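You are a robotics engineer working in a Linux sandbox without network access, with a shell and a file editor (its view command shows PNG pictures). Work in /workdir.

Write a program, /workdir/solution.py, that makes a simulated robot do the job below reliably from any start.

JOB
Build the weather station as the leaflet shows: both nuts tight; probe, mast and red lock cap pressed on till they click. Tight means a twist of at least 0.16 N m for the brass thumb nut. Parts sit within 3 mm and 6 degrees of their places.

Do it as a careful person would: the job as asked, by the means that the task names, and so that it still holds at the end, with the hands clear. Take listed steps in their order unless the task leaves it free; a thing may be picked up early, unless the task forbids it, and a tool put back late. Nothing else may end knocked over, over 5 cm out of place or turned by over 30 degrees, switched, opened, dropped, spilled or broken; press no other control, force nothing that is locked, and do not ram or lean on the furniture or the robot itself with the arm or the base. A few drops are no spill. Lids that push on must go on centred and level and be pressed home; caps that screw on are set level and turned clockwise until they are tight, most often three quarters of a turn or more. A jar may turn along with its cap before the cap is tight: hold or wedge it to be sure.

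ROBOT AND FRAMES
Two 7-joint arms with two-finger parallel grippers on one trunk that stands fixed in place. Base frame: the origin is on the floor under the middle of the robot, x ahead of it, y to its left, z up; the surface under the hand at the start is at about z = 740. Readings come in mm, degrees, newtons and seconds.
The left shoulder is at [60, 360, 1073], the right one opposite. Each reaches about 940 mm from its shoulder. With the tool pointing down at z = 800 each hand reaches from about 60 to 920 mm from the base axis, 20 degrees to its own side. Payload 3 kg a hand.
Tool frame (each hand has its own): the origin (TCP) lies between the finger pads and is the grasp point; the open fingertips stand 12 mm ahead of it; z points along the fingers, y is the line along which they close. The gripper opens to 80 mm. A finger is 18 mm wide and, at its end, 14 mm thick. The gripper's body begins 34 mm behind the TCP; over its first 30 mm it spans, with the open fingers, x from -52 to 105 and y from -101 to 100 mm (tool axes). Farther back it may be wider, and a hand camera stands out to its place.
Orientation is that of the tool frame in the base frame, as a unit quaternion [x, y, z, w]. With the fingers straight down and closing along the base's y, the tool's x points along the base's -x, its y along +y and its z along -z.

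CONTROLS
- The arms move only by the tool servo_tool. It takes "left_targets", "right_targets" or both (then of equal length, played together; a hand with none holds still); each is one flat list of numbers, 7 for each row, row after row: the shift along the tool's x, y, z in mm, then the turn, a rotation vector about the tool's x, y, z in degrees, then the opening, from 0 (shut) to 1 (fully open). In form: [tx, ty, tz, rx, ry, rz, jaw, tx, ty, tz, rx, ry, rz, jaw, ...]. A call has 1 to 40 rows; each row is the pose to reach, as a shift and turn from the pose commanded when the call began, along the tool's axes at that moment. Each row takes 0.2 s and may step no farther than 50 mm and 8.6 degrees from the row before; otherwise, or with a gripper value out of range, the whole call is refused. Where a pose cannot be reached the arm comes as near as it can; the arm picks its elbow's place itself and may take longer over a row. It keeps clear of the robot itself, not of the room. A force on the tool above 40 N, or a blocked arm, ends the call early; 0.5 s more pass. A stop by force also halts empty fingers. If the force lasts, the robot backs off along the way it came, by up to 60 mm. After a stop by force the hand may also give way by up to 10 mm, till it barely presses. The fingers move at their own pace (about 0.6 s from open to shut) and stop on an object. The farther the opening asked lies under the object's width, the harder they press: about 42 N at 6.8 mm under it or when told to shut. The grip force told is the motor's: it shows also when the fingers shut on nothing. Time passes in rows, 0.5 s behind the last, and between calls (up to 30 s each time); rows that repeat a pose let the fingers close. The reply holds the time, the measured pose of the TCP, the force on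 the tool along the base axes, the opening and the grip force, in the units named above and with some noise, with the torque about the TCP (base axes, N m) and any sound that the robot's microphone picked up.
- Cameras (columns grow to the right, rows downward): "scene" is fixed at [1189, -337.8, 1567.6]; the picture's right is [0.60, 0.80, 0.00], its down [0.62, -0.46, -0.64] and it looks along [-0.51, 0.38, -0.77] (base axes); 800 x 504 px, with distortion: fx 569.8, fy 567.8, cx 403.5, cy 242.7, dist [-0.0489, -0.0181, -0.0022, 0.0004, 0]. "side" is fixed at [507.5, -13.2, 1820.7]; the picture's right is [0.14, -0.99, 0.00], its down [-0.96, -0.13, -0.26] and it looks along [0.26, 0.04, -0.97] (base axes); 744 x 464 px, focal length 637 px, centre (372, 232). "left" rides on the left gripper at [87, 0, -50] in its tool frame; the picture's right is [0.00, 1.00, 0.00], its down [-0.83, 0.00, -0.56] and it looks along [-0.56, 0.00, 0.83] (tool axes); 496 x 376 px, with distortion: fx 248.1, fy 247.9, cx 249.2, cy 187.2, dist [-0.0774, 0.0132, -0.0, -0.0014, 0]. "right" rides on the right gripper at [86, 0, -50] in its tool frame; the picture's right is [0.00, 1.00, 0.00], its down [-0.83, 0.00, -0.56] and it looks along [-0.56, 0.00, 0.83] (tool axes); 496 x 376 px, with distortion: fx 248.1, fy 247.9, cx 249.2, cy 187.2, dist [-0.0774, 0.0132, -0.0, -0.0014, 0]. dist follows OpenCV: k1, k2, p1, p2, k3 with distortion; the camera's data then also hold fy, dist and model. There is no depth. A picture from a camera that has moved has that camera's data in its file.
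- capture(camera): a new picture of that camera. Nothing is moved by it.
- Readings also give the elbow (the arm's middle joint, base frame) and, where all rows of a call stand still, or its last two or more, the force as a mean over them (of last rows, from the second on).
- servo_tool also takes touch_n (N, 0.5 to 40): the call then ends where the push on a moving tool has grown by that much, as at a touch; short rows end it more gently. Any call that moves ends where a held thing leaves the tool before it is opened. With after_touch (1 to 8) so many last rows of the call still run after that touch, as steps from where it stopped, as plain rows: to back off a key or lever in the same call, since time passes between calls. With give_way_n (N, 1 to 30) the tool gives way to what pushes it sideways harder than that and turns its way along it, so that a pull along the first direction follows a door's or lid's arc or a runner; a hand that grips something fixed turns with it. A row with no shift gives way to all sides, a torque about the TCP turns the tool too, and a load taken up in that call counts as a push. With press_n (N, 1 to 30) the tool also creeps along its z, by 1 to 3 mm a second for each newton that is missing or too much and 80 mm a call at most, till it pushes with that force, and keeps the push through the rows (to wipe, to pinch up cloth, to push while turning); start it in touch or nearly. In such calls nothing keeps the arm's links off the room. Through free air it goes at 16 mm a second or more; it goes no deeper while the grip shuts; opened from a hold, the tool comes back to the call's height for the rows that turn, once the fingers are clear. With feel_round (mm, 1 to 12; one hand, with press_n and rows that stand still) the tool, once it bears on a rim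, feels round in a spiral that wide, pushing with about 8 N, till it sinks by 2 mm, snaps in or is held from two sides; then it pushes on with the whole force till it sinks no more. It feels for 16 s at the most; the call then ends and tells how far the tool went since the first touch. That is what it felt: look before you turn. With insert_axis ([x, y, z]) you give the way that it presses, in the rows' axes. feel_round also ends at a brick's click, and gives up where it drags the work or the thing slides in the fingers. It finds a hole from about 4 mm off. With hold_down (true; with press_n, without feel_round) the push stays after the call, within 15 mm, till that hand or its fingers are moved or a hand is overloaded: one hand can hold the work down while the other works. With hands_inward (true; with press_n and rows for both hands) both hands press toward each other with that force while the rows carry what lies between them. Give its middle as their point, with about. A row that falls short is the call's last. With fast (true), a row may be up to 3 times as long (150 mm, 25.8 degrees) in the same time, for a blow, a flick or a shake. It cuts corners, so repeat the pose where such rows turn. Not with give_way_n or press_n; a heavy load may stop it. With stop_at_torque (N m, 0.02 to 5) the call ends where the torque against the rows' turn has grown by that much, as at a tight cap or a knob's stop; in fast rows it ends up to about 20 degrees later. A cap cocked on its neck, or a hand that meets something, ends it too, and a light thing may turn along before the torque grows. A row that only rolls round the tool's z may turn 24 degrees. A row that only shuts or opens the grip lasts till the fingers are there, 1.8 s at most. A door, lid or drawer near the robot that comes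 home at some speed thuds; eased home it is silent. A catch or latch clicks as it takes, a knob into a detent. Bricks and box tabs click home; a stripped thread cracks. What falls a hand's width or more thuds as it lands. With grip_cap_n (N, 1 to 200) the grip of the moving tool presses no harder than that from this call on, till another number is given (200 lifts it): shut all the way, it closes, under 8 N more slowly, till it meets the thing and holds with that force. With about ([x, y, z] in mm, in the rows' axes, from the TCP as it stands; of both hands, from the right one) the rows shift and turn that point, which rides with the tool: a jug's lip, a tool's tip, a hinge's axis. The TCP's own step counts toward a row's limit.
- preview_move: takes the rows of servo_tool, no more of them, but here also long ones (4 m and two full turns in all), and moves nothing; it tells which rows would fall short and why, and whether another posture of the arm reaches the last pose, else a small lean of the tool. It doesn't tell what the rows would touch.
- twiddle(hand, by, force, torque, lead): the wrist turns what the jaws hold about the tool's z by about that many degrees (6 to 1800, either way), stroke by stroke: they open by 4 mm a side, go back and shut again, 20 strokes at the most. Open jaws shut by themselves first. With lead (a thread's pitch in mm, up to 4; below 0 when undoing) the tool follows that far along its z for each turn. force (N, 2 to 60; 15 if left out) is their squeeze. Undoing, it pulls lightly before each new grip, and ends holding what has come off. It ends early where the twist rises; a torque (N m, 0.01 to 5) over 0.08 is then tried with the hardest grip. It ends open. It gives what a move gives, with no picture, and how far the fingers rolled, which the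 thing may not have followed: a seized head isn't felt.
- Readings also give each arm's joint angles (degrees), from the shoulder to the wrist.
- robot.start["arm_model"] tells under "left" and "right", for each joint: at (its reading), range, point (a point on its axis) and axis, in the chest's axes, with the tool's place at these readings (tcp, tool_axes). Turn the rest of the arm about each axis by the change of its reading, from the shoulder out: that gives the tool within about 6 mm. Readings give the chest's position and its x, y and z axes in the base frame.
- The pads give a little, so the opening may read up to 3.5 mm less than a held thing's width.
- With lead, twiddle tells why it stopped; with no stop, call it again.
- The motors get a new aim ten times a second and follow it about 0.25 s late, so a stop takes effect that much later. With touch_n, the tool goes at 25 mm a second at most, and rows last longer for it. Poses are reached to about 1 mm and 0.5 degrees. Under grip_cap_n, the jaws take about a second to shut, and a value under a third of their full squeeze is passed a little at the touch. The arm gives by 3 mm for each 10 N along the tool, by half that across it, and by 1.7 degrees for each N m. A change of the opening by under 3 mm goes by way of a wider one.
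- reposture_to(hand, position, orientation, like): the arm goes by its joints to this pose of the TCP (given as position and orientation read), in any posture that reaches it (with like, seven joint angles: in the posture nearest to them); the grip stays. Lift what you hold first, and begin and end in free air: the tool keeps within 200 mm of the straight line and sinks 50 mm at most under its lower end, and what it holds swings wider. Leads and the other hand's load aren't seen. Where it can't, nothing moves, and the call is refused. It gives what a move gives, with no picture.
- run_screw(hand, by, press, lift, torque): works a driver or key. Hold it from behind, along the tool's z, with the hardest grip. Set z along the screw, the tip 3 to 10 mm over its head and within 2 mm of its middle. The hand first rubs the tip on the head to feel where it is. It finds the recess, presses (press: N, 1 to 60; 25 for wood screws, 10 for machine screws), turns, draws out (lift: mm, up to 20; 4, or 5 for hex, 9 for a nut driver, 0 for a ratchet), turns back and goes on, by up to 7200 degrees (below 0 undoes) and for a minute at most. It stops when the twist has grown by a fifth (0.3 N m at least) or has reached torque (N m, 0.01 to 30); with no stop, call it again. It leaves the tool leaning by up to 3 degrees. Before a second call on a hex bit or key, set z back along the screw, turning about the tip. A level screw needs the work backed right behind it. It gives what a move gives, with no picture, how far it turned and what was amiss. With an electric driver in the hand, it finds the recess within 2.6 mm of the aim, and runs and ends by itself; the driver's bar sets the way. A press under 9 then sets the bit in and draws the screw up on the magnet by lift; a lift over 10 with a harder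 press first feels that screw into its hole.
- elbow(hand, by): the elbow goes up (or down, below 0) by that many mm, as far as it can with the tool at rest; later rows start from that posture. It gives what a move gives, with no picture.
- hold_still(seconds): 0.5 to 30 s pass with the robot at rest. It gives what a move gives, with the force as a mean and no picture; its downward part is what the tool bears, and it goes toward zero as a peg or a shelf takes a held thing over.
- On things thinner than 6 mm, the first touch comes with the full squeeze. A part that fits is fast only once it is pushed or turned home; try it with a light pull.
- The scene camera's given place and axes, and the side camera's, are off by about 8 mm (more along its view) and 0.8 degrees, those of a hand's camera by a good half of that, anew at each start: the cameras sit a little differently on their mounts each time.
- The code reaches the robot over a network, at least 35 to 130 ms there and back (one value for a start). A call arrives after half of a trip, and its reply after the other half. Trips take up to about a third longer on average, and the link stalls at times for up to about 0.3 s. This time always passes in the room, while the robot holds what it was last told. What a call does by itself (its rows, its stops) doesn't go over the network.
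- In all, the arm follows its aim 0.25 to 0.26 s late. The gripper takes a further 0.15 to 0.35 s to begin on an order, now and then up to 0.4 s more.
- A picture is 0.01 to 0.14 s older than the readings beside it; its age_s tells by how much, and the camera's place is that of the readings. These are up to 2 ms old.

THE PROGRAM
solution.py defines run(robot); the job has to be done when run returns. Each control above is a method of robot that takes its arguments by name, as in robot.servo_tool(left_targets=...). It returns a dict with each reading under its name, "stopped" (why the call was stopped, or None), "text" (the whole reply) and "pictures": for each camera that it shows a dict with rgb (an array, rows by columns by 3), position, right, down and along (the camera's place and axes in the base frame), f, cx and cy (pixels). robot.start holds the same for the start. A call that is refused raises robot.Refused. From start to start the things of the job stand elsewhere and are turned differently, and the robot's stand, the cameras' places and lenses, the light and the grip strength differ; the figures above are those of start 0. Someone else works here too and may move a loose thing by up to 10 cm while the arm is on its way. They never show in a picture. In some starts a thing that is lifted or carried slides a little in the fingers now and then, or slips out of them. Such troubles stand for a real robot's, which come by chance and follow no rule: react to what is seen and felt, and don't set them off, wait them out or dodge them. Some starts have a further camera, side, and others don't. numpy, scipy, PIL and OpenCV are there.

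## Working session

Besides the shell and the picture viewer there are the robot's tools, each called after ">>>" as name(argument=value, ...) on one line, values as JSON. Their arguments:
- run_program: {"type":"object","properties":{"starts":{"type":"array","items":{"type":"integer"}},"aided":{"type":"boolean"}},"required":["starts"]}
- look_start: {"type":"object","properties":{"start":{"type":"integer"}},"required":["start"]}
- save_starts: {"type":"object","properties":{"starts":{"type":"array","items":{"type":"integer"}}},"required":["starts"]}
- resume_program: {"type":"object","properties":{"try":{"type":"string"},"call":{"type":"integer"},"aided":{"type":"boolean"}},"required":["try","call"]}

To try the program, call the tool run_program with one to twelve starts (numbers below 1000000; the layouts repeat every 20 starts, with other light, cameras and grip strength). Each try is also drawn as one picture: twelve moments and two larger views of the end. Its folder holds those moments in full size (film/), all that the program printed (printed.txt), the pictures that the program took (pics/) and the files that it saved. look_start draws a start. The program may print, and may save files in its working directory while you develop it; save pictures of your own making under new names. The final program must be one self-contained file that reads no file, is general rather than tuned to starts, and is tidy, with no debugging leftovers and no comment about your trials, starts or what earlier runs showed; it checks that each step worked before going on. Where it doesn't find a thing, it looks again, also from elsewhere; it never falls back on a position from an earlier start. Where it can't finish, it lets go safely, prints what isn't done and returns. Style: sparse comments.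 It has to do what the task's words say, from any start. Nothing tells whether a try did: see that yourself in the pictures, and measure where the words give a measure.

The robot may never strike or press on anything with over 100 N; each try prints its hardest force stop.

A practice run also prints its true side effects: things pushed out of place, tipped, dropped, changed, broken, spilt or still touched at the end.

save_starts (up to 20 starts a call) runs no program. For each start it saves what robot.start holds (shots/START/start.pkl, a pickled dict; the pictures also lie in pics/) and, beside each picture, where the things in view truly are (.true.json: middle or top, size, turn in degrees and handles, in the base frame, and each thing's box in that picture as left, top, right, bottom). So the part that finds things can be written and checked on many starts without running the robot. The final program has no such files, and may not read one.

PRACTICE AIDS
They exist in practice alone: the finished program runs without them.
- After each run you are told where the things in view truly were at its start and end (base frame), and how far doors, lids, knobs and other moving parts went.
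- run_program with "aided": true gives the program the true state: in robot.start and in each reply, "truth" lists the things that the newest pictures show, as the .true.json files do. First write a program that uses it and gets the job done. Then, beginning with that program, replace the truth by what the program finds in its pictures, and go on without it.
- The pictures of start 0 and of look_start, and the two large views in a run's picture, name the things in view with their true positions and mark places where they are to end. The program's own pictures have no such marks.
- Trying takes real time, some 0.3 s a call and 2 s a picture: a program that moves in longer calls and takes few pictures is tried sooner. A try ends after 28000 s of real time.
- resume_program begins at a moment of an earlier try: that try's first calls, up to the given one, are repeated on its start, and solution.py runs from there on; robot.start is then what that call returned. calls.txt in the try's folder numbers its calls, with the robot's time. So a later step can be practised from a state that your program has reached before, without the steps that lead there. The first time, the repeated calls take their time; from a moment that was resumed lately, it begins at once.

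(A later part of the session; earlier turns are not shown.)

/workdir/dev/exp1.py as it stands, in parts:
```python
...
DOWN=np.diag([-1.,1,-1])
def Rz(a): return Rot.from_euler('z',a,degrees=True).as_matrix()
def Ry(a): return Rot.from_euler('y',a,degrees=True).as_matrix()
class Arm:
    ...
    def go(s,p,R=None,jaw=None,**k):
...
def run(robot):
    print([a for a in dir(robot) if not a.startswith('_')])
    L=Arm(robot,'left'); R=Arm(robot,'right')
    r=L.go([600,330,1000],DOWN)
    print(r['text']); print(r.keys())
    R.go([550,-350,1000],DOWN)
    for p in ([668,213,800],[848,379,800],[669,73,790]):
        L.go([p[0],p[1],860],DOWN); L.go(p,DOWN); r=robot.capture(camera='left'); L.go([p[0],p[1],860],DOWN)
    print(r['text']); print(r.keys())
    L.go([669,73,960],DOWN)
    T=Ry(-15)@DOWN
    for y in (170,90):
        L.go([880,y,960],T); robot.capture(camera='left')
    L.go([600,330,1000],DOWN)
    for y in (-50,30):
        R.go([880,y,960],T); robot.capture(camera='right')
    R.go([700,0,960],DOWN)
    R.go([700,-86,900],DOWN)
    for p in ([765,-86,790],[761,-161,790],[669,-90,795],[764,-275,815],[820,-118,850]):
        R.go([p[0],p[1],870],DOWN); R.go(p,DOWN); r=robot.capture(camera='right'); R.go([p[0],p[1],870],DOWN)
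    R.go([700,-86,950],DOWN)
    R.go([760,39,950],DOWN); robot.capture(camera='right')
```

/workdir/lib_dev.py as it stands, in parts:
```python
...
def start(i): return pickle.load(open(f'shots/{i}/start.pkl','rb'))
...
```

```bash
cd /workdir; python3 - <<'E'
s=open('dev/exp1.py').read()
i=s.index("    R.go([700,-86,900],DOWN)")
s=s[:i]+'''    R.go([700,-100,950],DOWN)
    Y=Rz(90)@DOWN
    R.go([765,-100,900],Y)
    for p,Q in (([765,-95,808],Y),([761,-150,808],Y),([830,-110,850],Y),([764,-275,815],Y),([764,-280,815],DOWN),([690,-90,795],DOWN),([700,-290,800],Ry(-25)@DOWN),([800,-130,815],Ry(-25)@DOWN)):
        R.go([p[0],p[1],880],Q); R.go(p,Q); r=robot.capture(camera='right'); R.go([p[0],p[1],880],Q)
    R.go([700,-86,950],DOWN)
    R.go([790,39,905],DOWN); robot.capture(camera='right')
    R.go([700,39,905],DOWN); R.go([700,39,830],Ry(-20)@DOWN); robot.capture(camera='right'); R.go([700,39,930],DOWN)
'''
open('dev/exp1.py','w').write(s)
E
cp dev/exp1.py solution.py
```

```text
(no output)
```

>>> run_program(starts=[0])

```text
start 0: the program ran to its end; ended at 74 s after 66 calls; force stops 0; side effects: none; picture: runs/002_start0/film.png
truly, at the start (base frame, mm): station foot middle [789.0, 39.0, 818.0], turned -90.0 degrees; louvre plate middle [668.0, 213.0, 757.0], turned -90.0 degrees; louvre plate middle [758.0, 214.0, 757.0], turned -90.0 degrees; louvre plate middle [848.0, 214.0, 757.0], turned -90.0 degrees; louvre plate middle [667.0, 378.0, 757.0], turned -90.0 degrees; louvre plate middle [757.0, 379.0, 757.0], turned -90.0 degrees; shield roof middle [847.0, 379.0, 755.0], turned -90.0 degrees; rotor bearing middle [765.0, -86.0, 758.0], turned -90.0 degrees; rotor hub middle [761.0, -161.0, 755.0], turned -90.0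 degrees; wind cup middle [679.0, -291.0, 773.0], turned -90.0 degrees; wind cup middle [764.0, -291.0, 773.0], turned -90.0 degrees; wind cup middle [849.0, -290.0, 773.0], turned -90.0 degrees; humidity probe middle [845.0, -86.0, 779.0], turned -90.0 degrees; brass thumb nut middle [669.0, 73.0, 755.0], turned -90.0 degrees; brass thumb nut middle [669.0, 3.0, 755.0], turned -90.0 degrees; rotor mast middle [845.0, -151.0, 791.0], turned -90.0 degrees
truly, at the end (base frame, mm): station foot middle [789.0, 39.0, 818.0], turned -90.0 degrees; louvre plate middle [668.0, 213.0, 757.0], turned -90.0 degrees; louvre plate middle [758.0, 214.0, 757.0], turned -90.0 degrees; louvre plate middle [848.0, 214.0, 757.0], turned -90.0 degrees; louvre plate middle [667.0, 378.0, 757.0], turned -90.0 degrees; louvre plate middle [757.0, 379.0, 757.0], turned -90.0 degrees; shield roof middle [847.0, 379.0, 755.0], turned -90.0 degrees; rotor bearing middle [765.0, -86.0, 758.0], turned -90.0 degrees; rotor hub middle [761.0, -161.0, 755.0], turned -90.0 degrees; wind cup middle [679.0, -291.0, 773.0], turned -90.0 degrees; wind cup middle [764.0, -291.0, 773.0], turned -90.0 degrees; wind cup middle [849.0, -290.0, 773.0], turned -90.0 degrees; humidity probe middle [845.0, -86.0, 779.0], turned -90.0 degrees; brass thumb nut middle [669.0, 73.0, 755.0], turned -90.0 degrees; brass thumb nut middle [669.0, 3.0, 755.0], turned -90.0 degrees; rotor mast middle [845.0, -151.0, 791.0], turned -90.0 degrees
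9.9, 67.1, -8.7, 62.5, -74.5] 45.5
right to [ 764 -275  880] err [-26.3 -95.5   6.2] [0.   0.65 0.16] None [] [-9.0, 35.4, 9.4, 96.0, -7.1, 49.9, -86.8] 47.4
right to [ 764 -275  815] err [-25.2 -96.1   6.2] [-0.16  0.81  0.  ] None [] [-8.4, 42.1, 8.6, 95.2, -8.4, 44.2, -86.0] 48.4
right to [ 764 -275  880] err [-24.5 -95.    3.2] [-0.08  0.89  0.  ] None [] [-9.1, 36.0, 9.6, 95.4, -7.5, 50.1, -86.4] 49.5
right to [ 764 -280  880] err [-24.4 -96.3   4.4] [0.11 1.03 0.  ] None [] [3.9, 35.8, -6.1, 95.2, 4.7, 50.2, -4.2] 52.5
right to [ 764 -280  815] err [-24.8 -97.1   4.9] [0.11 1.03 0.  ] None [] [4.8, 42.3, -7.1, 94.9, 7.0, 44.2, -5.6] 53.5
right to [ 764 -280  880] err [-25.3 -96.    4.1] [0.11 0.92 0.  ] None [] [5.3, 35.7, -7.7, 95.6, 6.0, 50.1, -4.9] 54.6
right to [690 -90 880] err [-23.4 -98.4   6.5] [0.   0.92 0.  ] None [] [19.9, 27.8, -4.4, 108.5, 3.2, 44.7, 13.7] 56.4
right to [690 -90 795] err [-26.  -98.4   5.5] [0.11 1.03 0.  ] None [] [19.2, 36.9, -3.5, 108.1, 4.1, 36.0, 13.0] 57.8
right to [690 -90 880] err [-25.2 -95.7   3.8] [0.11 0.92 0.  ] None [] [19.7, 27.9, -4.0, 108.7, 3.1, 44.4, 13.9] 59.1
right to [ 700 -290  880] err [-24.8 -97.2   5.3] [0.06 0.76 0.25] None [] [-1.8, 21.9, 0.3, 129.3, 8.7, 4.7, -10.4] 60.9
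right to [ 700 -290  800] err [-25.1 -96.4   4.9] [-0.02  0.87  0.11] None [] [-3.8, 33.5, 2.7, 126.6, 9.1, -4.2, -11.2] 62.1
right to [ 700 -290  880] err [-23.3 -96.5   5.4] [-0.02  0.99  0.11] None [] [-1.3, 22.0, -0.2, 129.0, 8.4, 5.0, -9.9] 63.5
right to [ 800 -130  880] err [-25.8 -95.6   4.4] [-0.14  0.99  0.09] None [] [21.3, 36.8, -11.0, 103.6, 3.1, 16.7, 11.0] 65.3
right to [ 800 -130  815] err [-26.5 -96.3   4.4] [-0.02  0.76  0.11] None [] [19.9, 44.3, -9.4, 102.0, 3.9, 10.6, 10.7] 66.3
right to [ 800 -130  880] err [-24.1 -97.2   2.2] [-0.02  0.99  0.11] None [] [20.8, 37.1, -10.6, 103.4, 3.1, 16.5, 10.7] 67.4
right to [700 -86 950] err [-22.8 -97.9   5.5] [-0.11  0.8   0.23] None [] [24.8, 23.6, -9.8, 103.9, 5.0, 53.6, 12.5] 68.8
right to [790  39 905] err [-23.2 -98.6   3.5] [-0.23  1.15  0.11] None [] [27.0, 52.5, -6.5, 62.2, 5.8, 66.8, 20.4] 70.4
right to [700  39 905] err [-24.3 -96.9   4.4] [-0.11  0.8   0.11] None [] [31.5, 34.5, -6.4, 93.4, 4.9, 53.2, 23.1] 71.8
right to [700  39 830] err [-25.6 -95.5   6.3] [ 0.02  0.77 -0.11] None [] [40.1, 37.6, -13.9, 108.7, -3.7, 17.9, 33.8] 73.1
right to [700  39 930] err [-22.4 -96.1   6.8] [-0.11  1.03  0.11] None [] [32.1, 32.8, -7.3, 91.8, 5.1, 56.6, 23.0] 74.4
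```

```bash
cd /workdir; ls runs/* runs/002_start0/*; cat runs/002_start0/printed.txt | cut -c1-220 | head -90; head -20 runs/002_start0/calls.txt | cut -c1-200
```

```text
runs/002_start0/calls.txt
runs/002_start0/film.png
runs/002_start0/printed.txt
runs/002_start0/solution.py

runs/002_start0:
calls.txt
film
film.png
pics
printed.txt
solution.py

runs/002_start0/film:
00_0s.png
01_6s.png
02_11s.png
03_24s.png
04_31s.png
05_37s.png
06_42s.png
07_48s.png
08_54s.png
09_65s.png
10_70s.png
11_74s.png

runs/002_start0/pics:
000_left.json
000_left.png
000_right.json
000_right.png
000_scene.json
000_scene.png
000_side.json
000_side.png
006_left.json
006_left.png
010_left.json
010_left.png
015_left.json
015_left.png
020_left.json
020_left.png
022_left.json
022_left.png
026_right.json
026_right.png
028_right.json
028_right.png
036_right.json
036_right.png
040_right.json
040_right.png
045_right.json
045_right.png
050_right.json
050_right.png
055_right.json
055_right.png
059_right.json
059_right.png
064_right.json
064_right.png
069_right.json
069_right.png
074_right.json
074_right.png
077_right.json
077_right.png
['Refused', 'start']
left to [ 600  330 1000] err [-1.6  0.7  0.4] [-0.11  0.23  0.  ] None [] [2.1, 3.4, 1.0, 125.4, 0.0, 51.4, 3.0] 1.7
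time_s: 1.7
left_position: [598.4, 330.7, 1000.4]
left_orientation: [0.0, 1.0, -0.001, -0.002]
left_ft_force: [0.1, -0.2, -0.3]
left_moment: [0.01, -0.03, 0.0]
left_opening: 80.0
left_grip_force: 0.0
left_joint angles: [2.1, 3.4, 1.0, 125.4, 0.0, 51.4, 3.0]
left_elbow: [160.6, 355.7, 1382.2]
right_position: [532.5, -230.9, 1047.1]
right_orientation: [0.0, 1.0, 0.0, 0.0]
right_ft_force: [-0.2, -0.1, -0.3]
right_moment: [-0.04, 0.0, 0.06]
right_opening: 80.0
right_grip_force: 0.0
right_joint angles: [9.8, -8.3, 5.3, 131.8, 0.9, 56.4, 14.6]
right_elbow: [94.2, -347.9, 1397.6]
left joints allow a turn about the tool's z of: [210.0, -110.0]
chest position: [-0.3, 0.0, 1073.1]
chest axes: [[1.0, 0.0, 0.0002], [0.0, 1.0, 0.0001], [-0.0002, -0.0001, 1.0]]
dict_keys(['stopped', 'text', 'time_s', 'left_position', 'left_orientation', 'left_ft_force', 'left_moment', 'left_opening', 'left_grip_force', 'left_joint angles', 'left_elbow', 'right_position', 'right_orientation', 'r
right to [ 550 -350 1000] err [ 0.2  0.2 -1.4] [0.11 0.   0.11] None [] [3.5, -4.4, -2.3, 135.2, -0.1, 49.2, 1.1] 3.1
left to [668 213 860] err [-0.9 -0.6 -0.6] [0.11 0.11 0.  ] None [] [10.0, 29.5, 3.9, 110.5, -3.1, 40.1, 15.7] 4.9
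left to [668 213 800] err [ 0.6 -1.5  0.7] [0. 0. 0.] None [] [10.3, 36.5, 3.4, 109.2, -3.6, 34.3, 16.0] 5.9
left to [668 213 860] err [-0.5  0.4 -0.3] [0. 0. 0.] None [] [9.9, 29.4, 3.8, 110.7, -2.9, 40.0, 15.5] 7.0
left to [848 379 860] err [-0.6  0.3 -0.7] [-0.11  0.11  0.  ] None [] [-2.2, 61.3, 1.5, 53.4, -1.3, 65.4, -1.0] 9.0
left to [848 379 800] err [-0.3  0.4  0.7] [ 0.   -0.11  0.  ] None [] [-2.1, 67.3, 1.3, 51.4, -1.4, 61.2, -1.0] 10.1
left to [848 379 860] err [-1.2  1.9 -2.1] [0. 0. 0.] None [] [-2.2, 61.1, 1.3, 54.0, -1.3, 64.9, -1.0] 11.2
left to [669  73 860] err [-0.3  0.6  0. ] [ 0.11 -0.11  0.11] None [] [21.3, 36.5, 4.4, 98.3, -3.9, 45.3, 27.7] 14.0
left to [669  73 790] err [ 1.7  0.8 -2.4] [0.   0.11 0.  ] None [] [21.5, 44.5, 3.9, 96.4, -4.4, 39.2, 27.7] 15.2
left to [669  73 860] err [ 1.5  0.3 -0.6] [0. 0. 0.] None [] [21.2, 36.7, 4.4, 97.9, -3.8, 45.4, 27.5] 16.3
taken
dict_keys(['stopped', 'text', 'taken', 'pictures'])
left to [669  73 960] err [ 0.   1.2 -2. ] [0. 0. 0.] None [] [20.8, 28.0, 5.0, 96.4, -2.8, 55.7, 26.8] 17.5
left to [880 170 960] err [ 2.5  0.  -2.1] [0.   0.18 0.  ] None [] [13.3, 60.3, 0.9, 44.9, -4.9, 60.5, 15.4] 19.6
left to [880  90 960] err [-1.5 27.7 -0.8] [-0.11 -0.17 -0.01] None [] [17.4, 70.4, -0.2, 26.5, -4.5, 68.6, 18.5] 21.0
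left to [ 600  330 1000] err [-4.1 28.3 -4.9] [-0.34 -0.34 -0.34] None [] [7.4, 3.0, -7.3, 126.8, 1.0, 49.8, -0.8] 24.3
right to [880 -50 960] err [-22.8 -20.1   2.5] [ 0.13  1.11 -0.1 ] None [] [20.6, 69.1, 1.5, 27.9, -6.7, 70.1, 22.6] 27.7
right to [880  30 960] err [-23.6 -97.8   2.9] [ 0.13  0.99 -0.1 ] None [] [20.8, 69.5, 1.4, 27.1, -6.6, 70.4, 22.8] 28.6
right to [700   0 960] err [-22.7 -94.5   5.8] [0.11 1.03 0.  ] None [] [23.5, 27.7, -0.4, 95.3, 0.8, 57.8, 22.7] 31.0
right to [ 700 -100  950] err [-23.  -94.2   7.4] [0.34 0.92 0.11] None [] [17.1, 22.8, -2.4, 104.5, 1.8, 53.6, 13.7] 32.2
right to [ 765 -100  900] err [-23.7 -95.6   4.5] [-0.08  0.89  0.32] None [] [4.1, 38.1, 11.7, 88.6, -8.7, 55.0, -71.9] 35.2
right to [765 -95 880] err [-25.5 -96.5   3.9] [-0.16  0.81  0.  ] None [] [4.5, 39.7, 11.4, 89.2, -9.1, 52.8, -71.0] 36.1
right to [765 -95 808] err [-26.2 -94.7   4.4] [-0.16  0.81  0.  ] None [] [5.3, 46.7, 10.5, 88.7, -10.4, 46.5, -70.2] 37.3
right to [765 -95 880] err [-25.5 -94.9   5. ] [-0.08  0.89  0.  ] None [] [4.4, 39.7, 11.8, 89.2, -9.3, 53.0, -70.8] 38.7
right to [ 761 -150  880] err [-24.1 -95.3   3.9] [0.   0.81 0.08] None [] [-0.1, 37.3, 11.4, 93.4, -8.7, 51.0, -75.4] 39.8
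right to [ 761 -150  808] err [-24.7 -95.5   5.3] [-0.08  0.89  0.08] None [] [1.8, 44.1, 9.0, 93.0, -8.9, 44.5, -75.3] 41.1
right to [ 761 -150  880] err [-24.  -96.7   5.4] [-0.08  0.89  0.  ] None [] [0.9, 37.1, 10.2, 93.4, -7.8, 51.1, -76.0] 42.4
right to [ 830 -110  880] err [-25.3 -96.1   4.5] [-0.08  1.05  0.16] None [] [5.3, 52.3, 9.8, 66.5, -8.6, 62.9, -74.6] 43.6
right to [ 830 -110  850] err [-25.7 -96.7   4.3] [-0.08  0.89  0.  ] None [] [5.4, 54.5, 9.6, 67.1, -8.9, 60.0, -74.4] 44.6
right to [ 830 -110  880] err [-25.8 -95.7   4.9] [-0.08  0.89  0.  ] None [] [5.3, 51.9, 9.9, 67.1, -8.7, 62.5, -74.5] 45.5
right to [ 764 -275  880] err [-26.3 -95.5   6.2] [0.   0.65 0.16] None [] [-9.0, 35.4, 9.4, 96.0, -7.1, 49.9, -86.8] 47.4
right to [ 764 -275  815] err [-25.2 -96.1   6.2] [-0.16  0.81  0.  ] None [] [-8.4, 42.1, 8.6, 95.2, -8.4, 44.2, -86.0] 48.4
right to [ 764 -275  880] err [-24.5 -95.    3.2] [-0.08  0.89  0.  ] None [] [-9.1, 36.0, 9.6, 95.4, -7.5, 50.1, -86.4] 49.5
right to [ 764 -280  880] err [-24.4 -96.3   4.4] [0.11 1.03 0.  ] None [] [3.9, 35.8, -6.1, 95.2, 4.7, 50.2, -4.2] 52.5
right to [ 764 -280  815] err [-24.8 -97.1   4.9] [0.11 1.03 0.  ] None [] [4.8, 42.3, -7.1, 94.9, 7.0, 44.2, -5.6] 53.5
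right to [ 764 -280  880] err [-25.3 -96.    4.1] [0.11 0.92 0.  ] None [] [5.3, 35.7, -7.7, 95.6, 6.0, 50.1, -4.9] 54.6
right to [690 -90 880] err [-23.4 -98.4   6.5] [0.   0.92 0.  ] None [] [19.9, 27.8, -4.4, 108.5, 3.2, 44.7, 13.7] 56.4
right to [690 -90 795] err [-26.  -98.4   5.5] [0.11 1.03 0.  ] None [] [19.2, 36.9, -3.5, 108.1, 4.1, 36.0, 13.0] 57.8
right to [690 -90 880] err [-25.2 -95.7   3.8] [0.11 0.92 0.  ] None [] [19.7, 27.9, -4.0, 108.7, 3.1, 44.4, 13.9] 59.1
right to [ 700 -290  880] err [-24.8 -97.2   5.3] [0.06 0.76 0.25] None [] [-1.8, 21.9, 0.3, 129.3, 8.7, 4.7, -10.4] 60.9
right to [ 700 -290  800] err [-25.1 -96.4   4.9] [-0.02  0.87  0.11] None [] [-3.8, 33.5, 2.7, 126.6, 9.1, -4.2, -11.2] 62.1
right to [ 700 -290  880] err [-23.3 -96.5   5.4] [-0.02  0.99  0.11] None [] [-1.3, 22.0, -0.2, 129.0, 8.4, 5.0, -9.9] 63.5
right to [ 800 -130  880] err [-25.8 -95.6   4.4] [-0.14  0.99  0.09] None [] [21.3, 36.8, -11.0, 103.6, 3.1, 16.7, 11.0] 65.3
right to [ 800 -130  815] err [-26.5 -96.3   4.4] [-0.02  0.76  0.11] None [] [19.9, 44.3, -9.4, 102.0, 3.9, 10.6, 10.7] 66.3
right to [ 800 -130  880] err [-24.1 -97.2   2.2] [-0.02  0.99  0.11] None [] [20.8, 37.1, -10.6, 103.4, 3.1, 16.5, 10.7] 67.4
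right to [700 -86 950] err [-22.8 -97.9   5.5] [-0.11  0.8   0.23] None [] [24.8, 23.6, -9.8, 103.9, 5.0, 53.6, 12.5] 68.8
right to [790  39 905] err [-23.2 -98.6   3.5] [-0.23  1.15  0.11] None [] [27.0, 52.5, -6.5, 62.2, 5.8, 66.8, 20.4] 70.4
right to [700  39 905] err [-24.3 -96.9   4.4] [-0.11  0.8   0.11] None [] [31.5, 34.5, -6.4, 93.4, 4.9, 53.2, 23.1] 71.8
right to [700  39 830] err [-25.6 -95.5   6.3] [ 0.02  0.77 -0.11] None [] [40.1, 37.6, -13.9, 108.7, -3.7, 17.9, 33.8] 73.1
right to [700  39 930] err [-22.4 -96.1   6.8] [-0.11  1.03  0.11] None [] [32.1, 32.8, -7.3, 91.8, 5.1, 56.6, 23.0] 74.4
1 1.7 s servo_tool
2 3.1 s servo_tool
3 4.9 s servo_tool
4 5.9 s servo_tool
5 6.0 s capture
6 7.0 s servo_tool
7 9.0 s servo_tool
8 10.1 s servo_tool
9 10.2 s capture
10 11.2 s servo_tool
11 14.0 s servo_tool
12 15.2 s servo_tool
13 15.2 s capture
14 16.3 s servo_tool
15 17.5 s servo_tool
16 19.6 s servo_tool
17 19.7 s capture
18 21.0 s servo_tool
19 21.1 s capture
20 24.3 s servo_tool
```

```bash
cd /workdir; cat > mont.py <<'E'
import sys,cv2,numpy as np
# usage: mont.py out scale cols files...
out,sc,cols=sys.argv[1],float(sys.argv[2]),int(sys.argv[3])
ims=[]
for f in sys.argv[4:]:
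    crop=None
    if ':' in f:
        f,c=f.split(':'); crop=[int(x) for x in c.split(',')]
    im=cv2.imread(f)
    if crop: im=im[crop[1]:crop[3],crop[0]:crop[2]]
    im=cv2.resize(im,None,fx=sc,fy=sc,interpolation=cv2.INTER_CUBIC if sc>=1 else cv2.INTER_AREA)
    cv2.putText(im,f.split('/')[-1][:-4],(4,16),0,0.55,(0,255,255),1,cv2.LINE_AA)
    ims.append(im)
h=max(i.shape[0] for i in ims); w=max(i.shape[1] for i in ims)
rows=(len(ims)+cols-1)//cols
o=np.zeros((rows*h,cols*w,3),np.uint8)
for k,i in enumerate(ims): o[k//cols*h:k//cols*h+i.shape[0],k%cols*w:k%cols*w+i.shape[1]]=i
cv2.imwrite(out,o)
E
P=runs/002_start0/pics; python3 mont.py /tmp/a.png 2 2 $P/020_left.png $P/022_left.png $P/026_right.png $P/015_left.png;  python3 mont.py /tmp/b.png 1.5 2 $P/006_left.png $P/010_left.png $P/036_right.png $P/074_right.png
```

```text
(no output)
```

View /tmp/a.png

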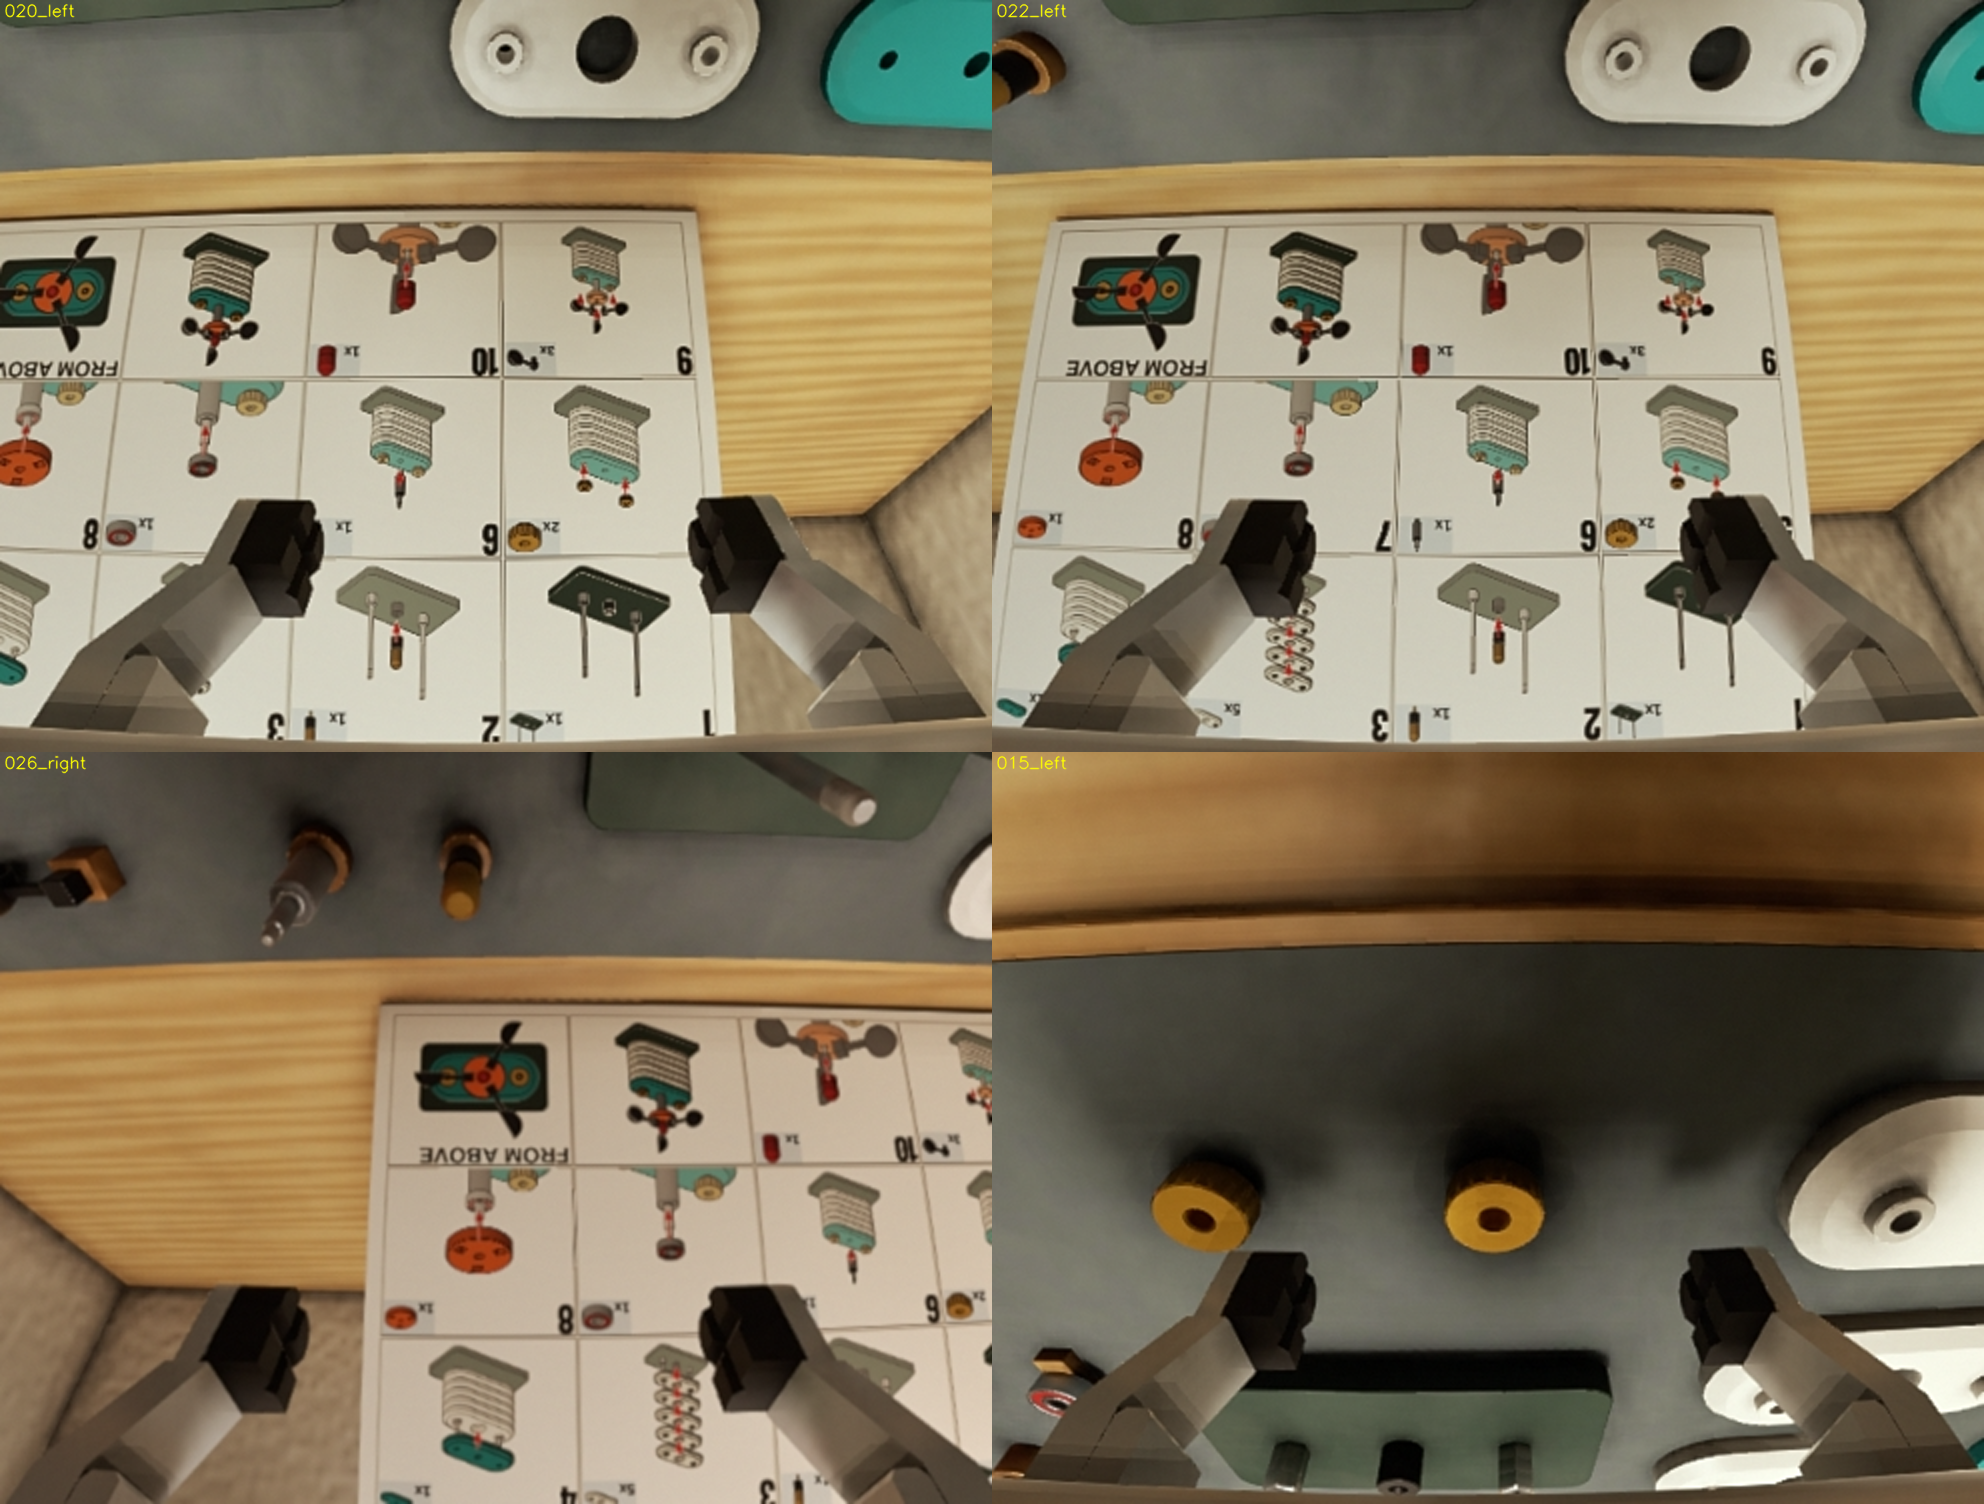

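View /tmp/b.png

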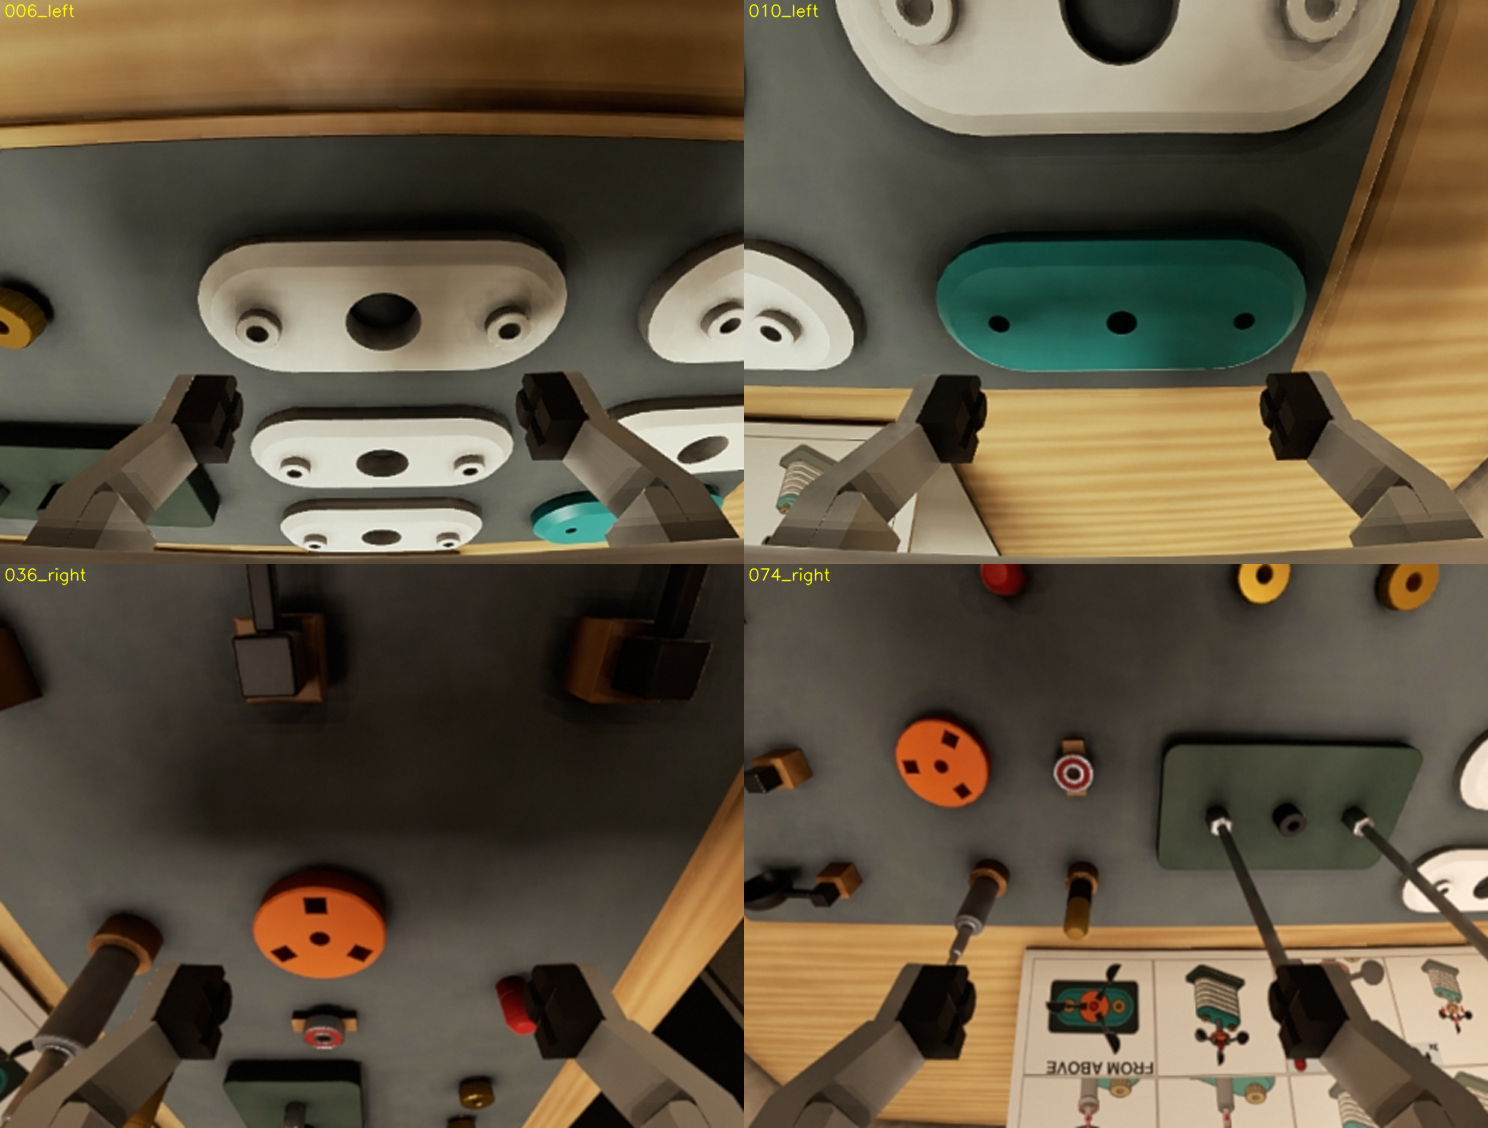

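```bash
cd /workdir; cat > dev/base0.py <<'E'
import numpy as np, pickle
from scipy.spatial.transform import Rotation as Rot
np.set_printoptions(precision=2,suppress=True,linewidth=200)
DOWN=np.diag([-1.,1,-1])
def Rz(a): return Rot.from_euler('z',a,degrees=True).as_matrix()
def Ry(a): return Rot.from_euler('y',a,degrees=True).as_matrix()
def Rx(a): return Rot.from_euler('x',a,degrees=True).as_matrix()
def O(yaw=0,lean=0): return Rz(yaw)@Ry(-lean)@DOWN
class Arm:
    def __init__(s,robot,name):
        s.robot=robot; s.name=name; s.jaw=robot.start[name+'_opening']/80
        s.read(robot.start); s.p=s.m.copy(); s.R=s.Rm.copy()
    def read(s,r):
        s.r=r; s.m=np.array(r[s.name+'_position'],float); s.Rm=Rot.from_quat(r[s.name+'_orientation']).as_matrix()
        s.f=np.array(r[s.name+'_ft_force']); s.t=np.array(r[s.name+'_moment'])
    def show(s,tag=''):
        r=s.r; n=s.name
        extra=[l for l in r['text'].split('\n') if not any(l.startswith(a) for a in ('left_','right_','chest','time_s','left joints','right joints'))]
        print(f"{r['time_s']:.1f}",n[0],tag,s.m,'err',s.m-s.p,Rot.from_matrix(s.Rm@s.R.T).as_rotvec(degrees=True),'F',s.f,'M',s.t,'op',r[n+'_opening'],r[n+'_grip_force'],'q4',r[n+'_joint angles'][3],r['stopped'] or '',extra or '')
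    def rebase(s): s.p=s.m.copy(); s.R=s.Rm.copy()
    def go(s,p=None,R=None,jaw=None,step=35,hold=0,quiet=False,**k):
        p=s.p if p is None else np.array(p,float)
        R=s.R if R is None else R; jaw=s.jaw if jaw is None else jaw
        d=s.R.T@(p-s.p); w=Rot.from_matrix(s.R.T@R).as_rotvec(degrees=True)
        n=int(max(1,np.ceil(np.linalg.norm(d)/step),np.ceil(np.linalg.norm(w)/8)))
        rows=[]
        for i in list(range(1,n+1))+[n]*hold: rows+=[*(d*i/n),*(w*i/n),jaw]
        r=s.robot.servo_tool(**{s.name+'_targets':[float(x) for x in rows]},**k)
        s.p=p.copy(); s.R=R; s.jaw=jaw; s.read(r)
        if not quiet or r['stopped']: s.show()
        if r['stopped'] or np.linalg.norm(s.m-s.p)>4 or 'press_n' in k: s.rebase()
        return r
    def wait(s,t):
        s.read(s.robot.hold_still(seconds=t)); s.show('wait')
E
cat > dev/exp2.py <<'E'
def run(robot):
    L=Arm(robot,'left'); R=Arm(robot,'right')
    L.go([560,70,1000],DOWN); L.wait(0.5); L.wait(1); L.wait(2)
    R.go([560,-200,1060],O(45,20))
    R.go([560,-90,1085],O(90,56))
    robot.capture(camera='right')
    L.go(None,O(-45),jaw=0.3); robot.capture(camera='right')
    L.go(None,O(-90)); robot.capture(camera='right')
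    L.go(None,O(0)); L.go(None,O(90),jaw=1); robot.capture(camera='right')
    L.go(None,O(0))
    R.go([560,-200,1060],O(45,20)); R.go([560,-300,1000],O(0,0))
    L.go([700,120,930],DOWN); L.wait(0.5); L.wait(1)
    for d in ([0.5,0,0],[0.5,0,0],[0.5,0,0],[-0.5,0,0],[-0.5,0,0],[0,0.5,0],[0,0.5,0],[0,-0.5,0],[0,0,-2],[0,0,-10],[0,0,10]):
        L.go(L.p+d)
    L.go([785,80,920],DOWN,hold=3); L.go(None,jaw=0.3); L.go([785,80,875],hold=3)
    L.go(None,jaw=0); L.wait(0.5)
    L.go(L.p+[0,0,8],step=2,touch_n=15); L.wait(1)
    robot.capture(camera='side')
    L.go(L.p+[0,0,-12],step=2,touch_n=3); L.wait(1)
    L.go(None,jaw=0.4); L.go(L.p+[0,0,50])
E
cat dev/base0.py dev/exp2.py > solution.py
```

```text
(no output)
```

>>> run_program(starts=[1])

```text
start 1: the program crashed; ended at 0 s after 1 calls; force stops 0; side effects: none; picture: runs/003_start1/film.png
truly, at the start (base frame, mm): station foot middle [785.0, 40.0, 818.0], turned -90.0 degrees; louvre plate middle [665.0, 215.0, 757.0], turned -90.0 degrees; louvre plate middle [755.0, 215.0, 757.0], turned -90.0 degrees; louvre plate middle [845.0, 215.0, 757.0], turned -90.0 degrees; louvre plate middle [665.0, 380.0, 757.0], turned -90.0 degrees; louvre plate middle [755.0, 380.0, 757.0], turned -90.0 degrees; shield roof middle [845.0, 380.0, 755.0], turned -90.0 degrees; rotor bearing middle [760.0, -85.0, 758.0], turned -90.0 degrees; rotor hub middle [755.0, -160.0, 755.0], turned -90.0 degrees; wind cup middle [673.0, -289.0, 773.0], turned -90.0 degrees; wind cup middle [758.0, -289.0, 773.0], turned -90.0 degrees; wind cup middle [843.0, -289.0, 773.0], turned -90.0 degrees; humidity probe middle [840.0, -85.0, 779.0], turned -90.0 degrees; brass thumb nut middle [665.0, 75.0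, 755.0], turned -90.0 degrees; brass thumb nut middle [665.0, 5.0, 755.0], turned -90.0 degrees; rotor mast middle [840.0, -150.0, 791.0], turned -90.0 degrees
truly, at the end (base frame, mm): station foot middle [785.0, 40.0, 818.0], turned -90.0 degrees; louvre plate middle [665.0, 215.0, 757.0], turned -90.0 degrees; louvre plate middle [755.0, 215.0, 757.0], turned -90.0 degrees; louvre plate middle [845.0, 215.0, 757.0], turned -90.0 degrees; louvre plate middle [665.0, 380.0, 757.0], turned -90.0 degrees; louvre plate middle [755.0, 380.0, 757.0], turned -90.0 degrees; shield roof middle [845.0, 380.0, 755.0], turned -90.0 degrees; rotor bearing middle [760.0, -85.0, 758.0], turned -90.0 degrees; rotor hub middle [755.0, -160.0, 755.0], turned -90.0 degrees; wind cup middle [673.0, -289.0, 773.0], turned -90.0 degrees; wind cup middle [758.0, -289.0, 773.0], turned -90.0 degrees; wind cup middle [843.0, -289.0, 773.0], turned -90.0 degrees; humidity probe middle [840.0, -85.0, 779.0], turned -90.0 degrees; brass thumb nut middle [665.0, 75.0, 755.0], turned -90.0 degrees; brass thumb nut middle [665.0, 5.0, 755.0], turned -90.0 degrees; rotor mast middle [840.0, -150.0, 791.0], turned -90.0 degrees
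Traceback (most recent call last):
  File "solution.py", line 37, in run
    L.go([560,70,1000],DOWN); L.wait(0.5); L.wait(1); L.wait(2)
    ~~~~^^^^^^^^^^^^^^^^^^^^
  File "solution.py", line 28, in go
    r=s.robot.servo_tool(**{s.name+'_targets':[float(x) for x in rows]},**k)
Refused: 1.0025 is not a number from 0 to 1
```

```bash
cd /workdir; sed -i "s|s.jaw=robot.start\[name+'_opening'\]/80|s.jaw=min(1,max(0,robot.start[name+'_opening']/80))|" dev/base0.py; cat dev/base0.py dev/exp2.py > solution.py
```

```text
(no output)
```

>>> run_program(starts=[1])

```text
start 1: the program ran to its end; ended at 56 s after 43 calls; force stops 0; side effects: none; picture: runs/004_start1/film.png
truly, at the start (base frame, mm): station foot middle [785.0, 40.0, 818.0], turned -90.0 degrees; louvre plate middle [665.0, 215.0, 757.0], turned -90.0 degrees; louvre plate middle [755.0, 215.0, 757.0], turned -90.0 degrees; louvre plate middle [845.0, 215.0, 757.0], turned -90.0 degrees; louvre plate middle [665.0, 380.0, 757.0], turned -90.0 degrees; louvre plate middle [755.0, 380.0, 757.0], turned -90.0 degrees; shield roof middle [845.0, 380.0, 755.0], turned -90.0 degrees; rotor bearing middle [760.0, -85.0, 758.0], turned -90.0 degrees; rotor hub middle [755.0, -160.0, 755.0], turned -90.0 degrees; wind cup middle [673.0, -289.0, 773.0], turned -90.0 degrees; wind cup middle [758.0, -289.0, 773.0], turned -90.0 degrees; wind cup middle [843.0, -289.0, 773.0], turned -90.0 degrees; humidity probe middle [840.0, -85.0, 779.0], turned -90.0 degrees; brass thumb nut middle [665.0, 75.0, 755.0], turned -90.0 degrees; brass thumb nut middle [665.0, 5.0, 755.0], turned -90.0 degrees; rotor mast middle [840.0, -150.0, 791.0], turned -90.0 degrees
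truly, at the end (base frame, mm): station foot middle [786.0, 42.0, 818.0], turned -89.0 degrees; louvre plate middle [665.0, 215.0, 757.0], turned -90.0 degrees; louvre plate middle [755.0, 215.0, 757.0], turned -90.0 degrees; louvre plate middle [845.0, 215.0, 757.0], turned -90.0 degrees; louvre plate middle [665.0, 380.0, 757.0], turned -90.0 degrees; louvre plate middle [755.0, 380.0, 757.0], turned -90.0 degrees; shield roof middle [845.0, 380.0, 755.0], turned -90.0 degrees; rotor bearing middle [760.0, -85.0, 758.0], turned -90.0 degrees; rotor hub middle [755.0, -160.0, 755.0], turned -90.0 degrees; wind cup middle [673.0, -289.0, 773.0], turned -90.0 degrees; wind cup middle [758.0, -289.0, 773.0], turned -90.0 degrees; wind cup middle [843.0, -289.0, 773.0], turned -90.0 degrees; humidity probe middle [840.0, -85.0, 779.0], turned -90.0 degrees; brass thumb nut middle [665.0, 75.0, 755.0], turned -90.0 degrees; brass thumb nut middle [665.0, 5.0, 755.0], turned -90.0 degrees; rotor mast middle [840.0, -150.0, 791.0], turned -90.0 degrees
 0.23] F [-0.1 -0.8  0.2] M [0.03 0.   0.  ] op 79.6 0.0 q4 94.3  
37.9 l  [699.9 121.4 929.3] err [-0.6  0.4 -0.7] [ 0.11 -0.11  0.23] F [ 0.2  0.1 -0.5] M [-0.02 -0.01 -0.01] op 79.6 0.1 q4 94.6  
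38.6 l  [699.6 120.1 930.5] err [-0.9 -0.4  0.5] [ 0.11 -0.11  0.11] F [-0.2  0.2  0.4] M [ 0.01 -0.01  0.01] op 79.6 0.1 q4 94.5  
39.3 l  [699.3 119.6 927.6] err [-1.2 -0.9 -0.4] [ 0.11 -0.11  0.11] F [-0.5 -0.9  0.4] M [0.02 0.   0.03] op 79.6 0.2 q4 94.6  
40.1 l  [700.1 119.6 918.2] err [-0.4 -0.9  0.2] [ 0.11 -0.11  0.23] F [0.  0.1 0.5] M [ 0.    0.   -0.01] op 79.6 0.0 q4 94.6  
40.8 l  [700.  119.7 928.9] err [-0.5 -0.8  0.9] [ 0.11 -0.11  0.23] F [ 0.2 -0.5  0.4] M [ 0.02 -0.01  0.01] op 79.6 0.1 q4 94.4  
42.6 l  [785.3  80.2 919.1] err [ 0.3  0.2 -0.9] [ 0.11 -0.11  0.11] F [-0.7 -0.3 -0.9] M [ 0.01  0.   -0.04] op 79.6 0.0 q4 59.0  
43.9 l  [785.3  80.2 919.1] err [ 0.3  0.2 -0.9] [ 0.11 -0.11  0.11] F [-0.5  1.   0.4] M [-0.02  0.01 -0.01] op 23.5 0.1 q4 59.0  
45.5 l  [785.5  78.8 873.6] err [ 0.5 -1.2 -1.4] [ 0.11 -0.11  0.11] F [0.1 0.  0.2] M [0.01 0.01 0.01] op 23.5 0.1 q4 59.7  
46.8 l  [786.2  82.6 873.2] err [ 1.2  2.6 -1.8] [ 0.11 -0.11  0.34] F [-1.8  6.1  0.7] M [-0.05 -0.02 -0.04] op 5.9 32.1 q4 60.1  
47.9 l wait [786.2  82.6 873.2] err [ 1.2  2.6 -1.8] [ 0.11 -0.11  0.34] F [-1.6  6.   0. ] M [-0.14  0.02 -0.07] op 5.9 31.8 q4 60.0  
49.2 l  [784.4  79.4 877.1] err [-0.6 -0.6 -5.9] [0.8  0.11 0.11] F [ -0.4   0.8 -11.8] M [ 0.44 -0.01  0.03] op 6.0 31.7 q4 59.8  
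50.7 l wait [785.3  79.6 878.5] err [0.9 0.2 1.4] [ 0.   -0.23 -0.  ] F [ -0.3   0.5 -11.6] M [ 0.44 -0.02  0.02] op 6.0 32.4 q4 59.5  
52.4 l  [785.9  82.1 875.3] err [ 1.5  2.7 10.2] [ 0.   -0.35  0.23] F [ 0.1  2.4 -5.6] M [0.21 0.05 0.02] op 5.9 32.4 q4 59.9 stopped in row 5 (left hand): the force on the tool changed by as much as was asked; the commanded pose now lies on the row's line, as far along as the tool got ["stopped in row 5 (left hand): the force on the tool changed by as much as was asked; the commanded pose now lies on the row's line, as far along as the tool got"]
53.9 l wait [785.8  82.1 875.2] err [-0.1  0.  -0.1] [-0.34  0.35 -0.57] F [ 1.5  4.  -6.7] M [ 0.29 -0.06 -0.02] op 5.9 31.8 q4 59.7  
55.5 l  [786.1  82.  876. ] err [ 0.2 -0.1  0.7] [-0.34  0.23 -0.69] F [ 0.2 -0.4 -0.4] M [ 0.01  0.03 -0.01] op 31.8 0.0 q4 59.6  
56.4 l  [787.1  80.8 926.5] err [ 1.2 -1.3  1.2] [-0.69  0.46 -0.69] F [ 0.8 -0.3 -1.2] M [-0.01  0.   -0.01] op 31.8 0.0 q4 57.4
```

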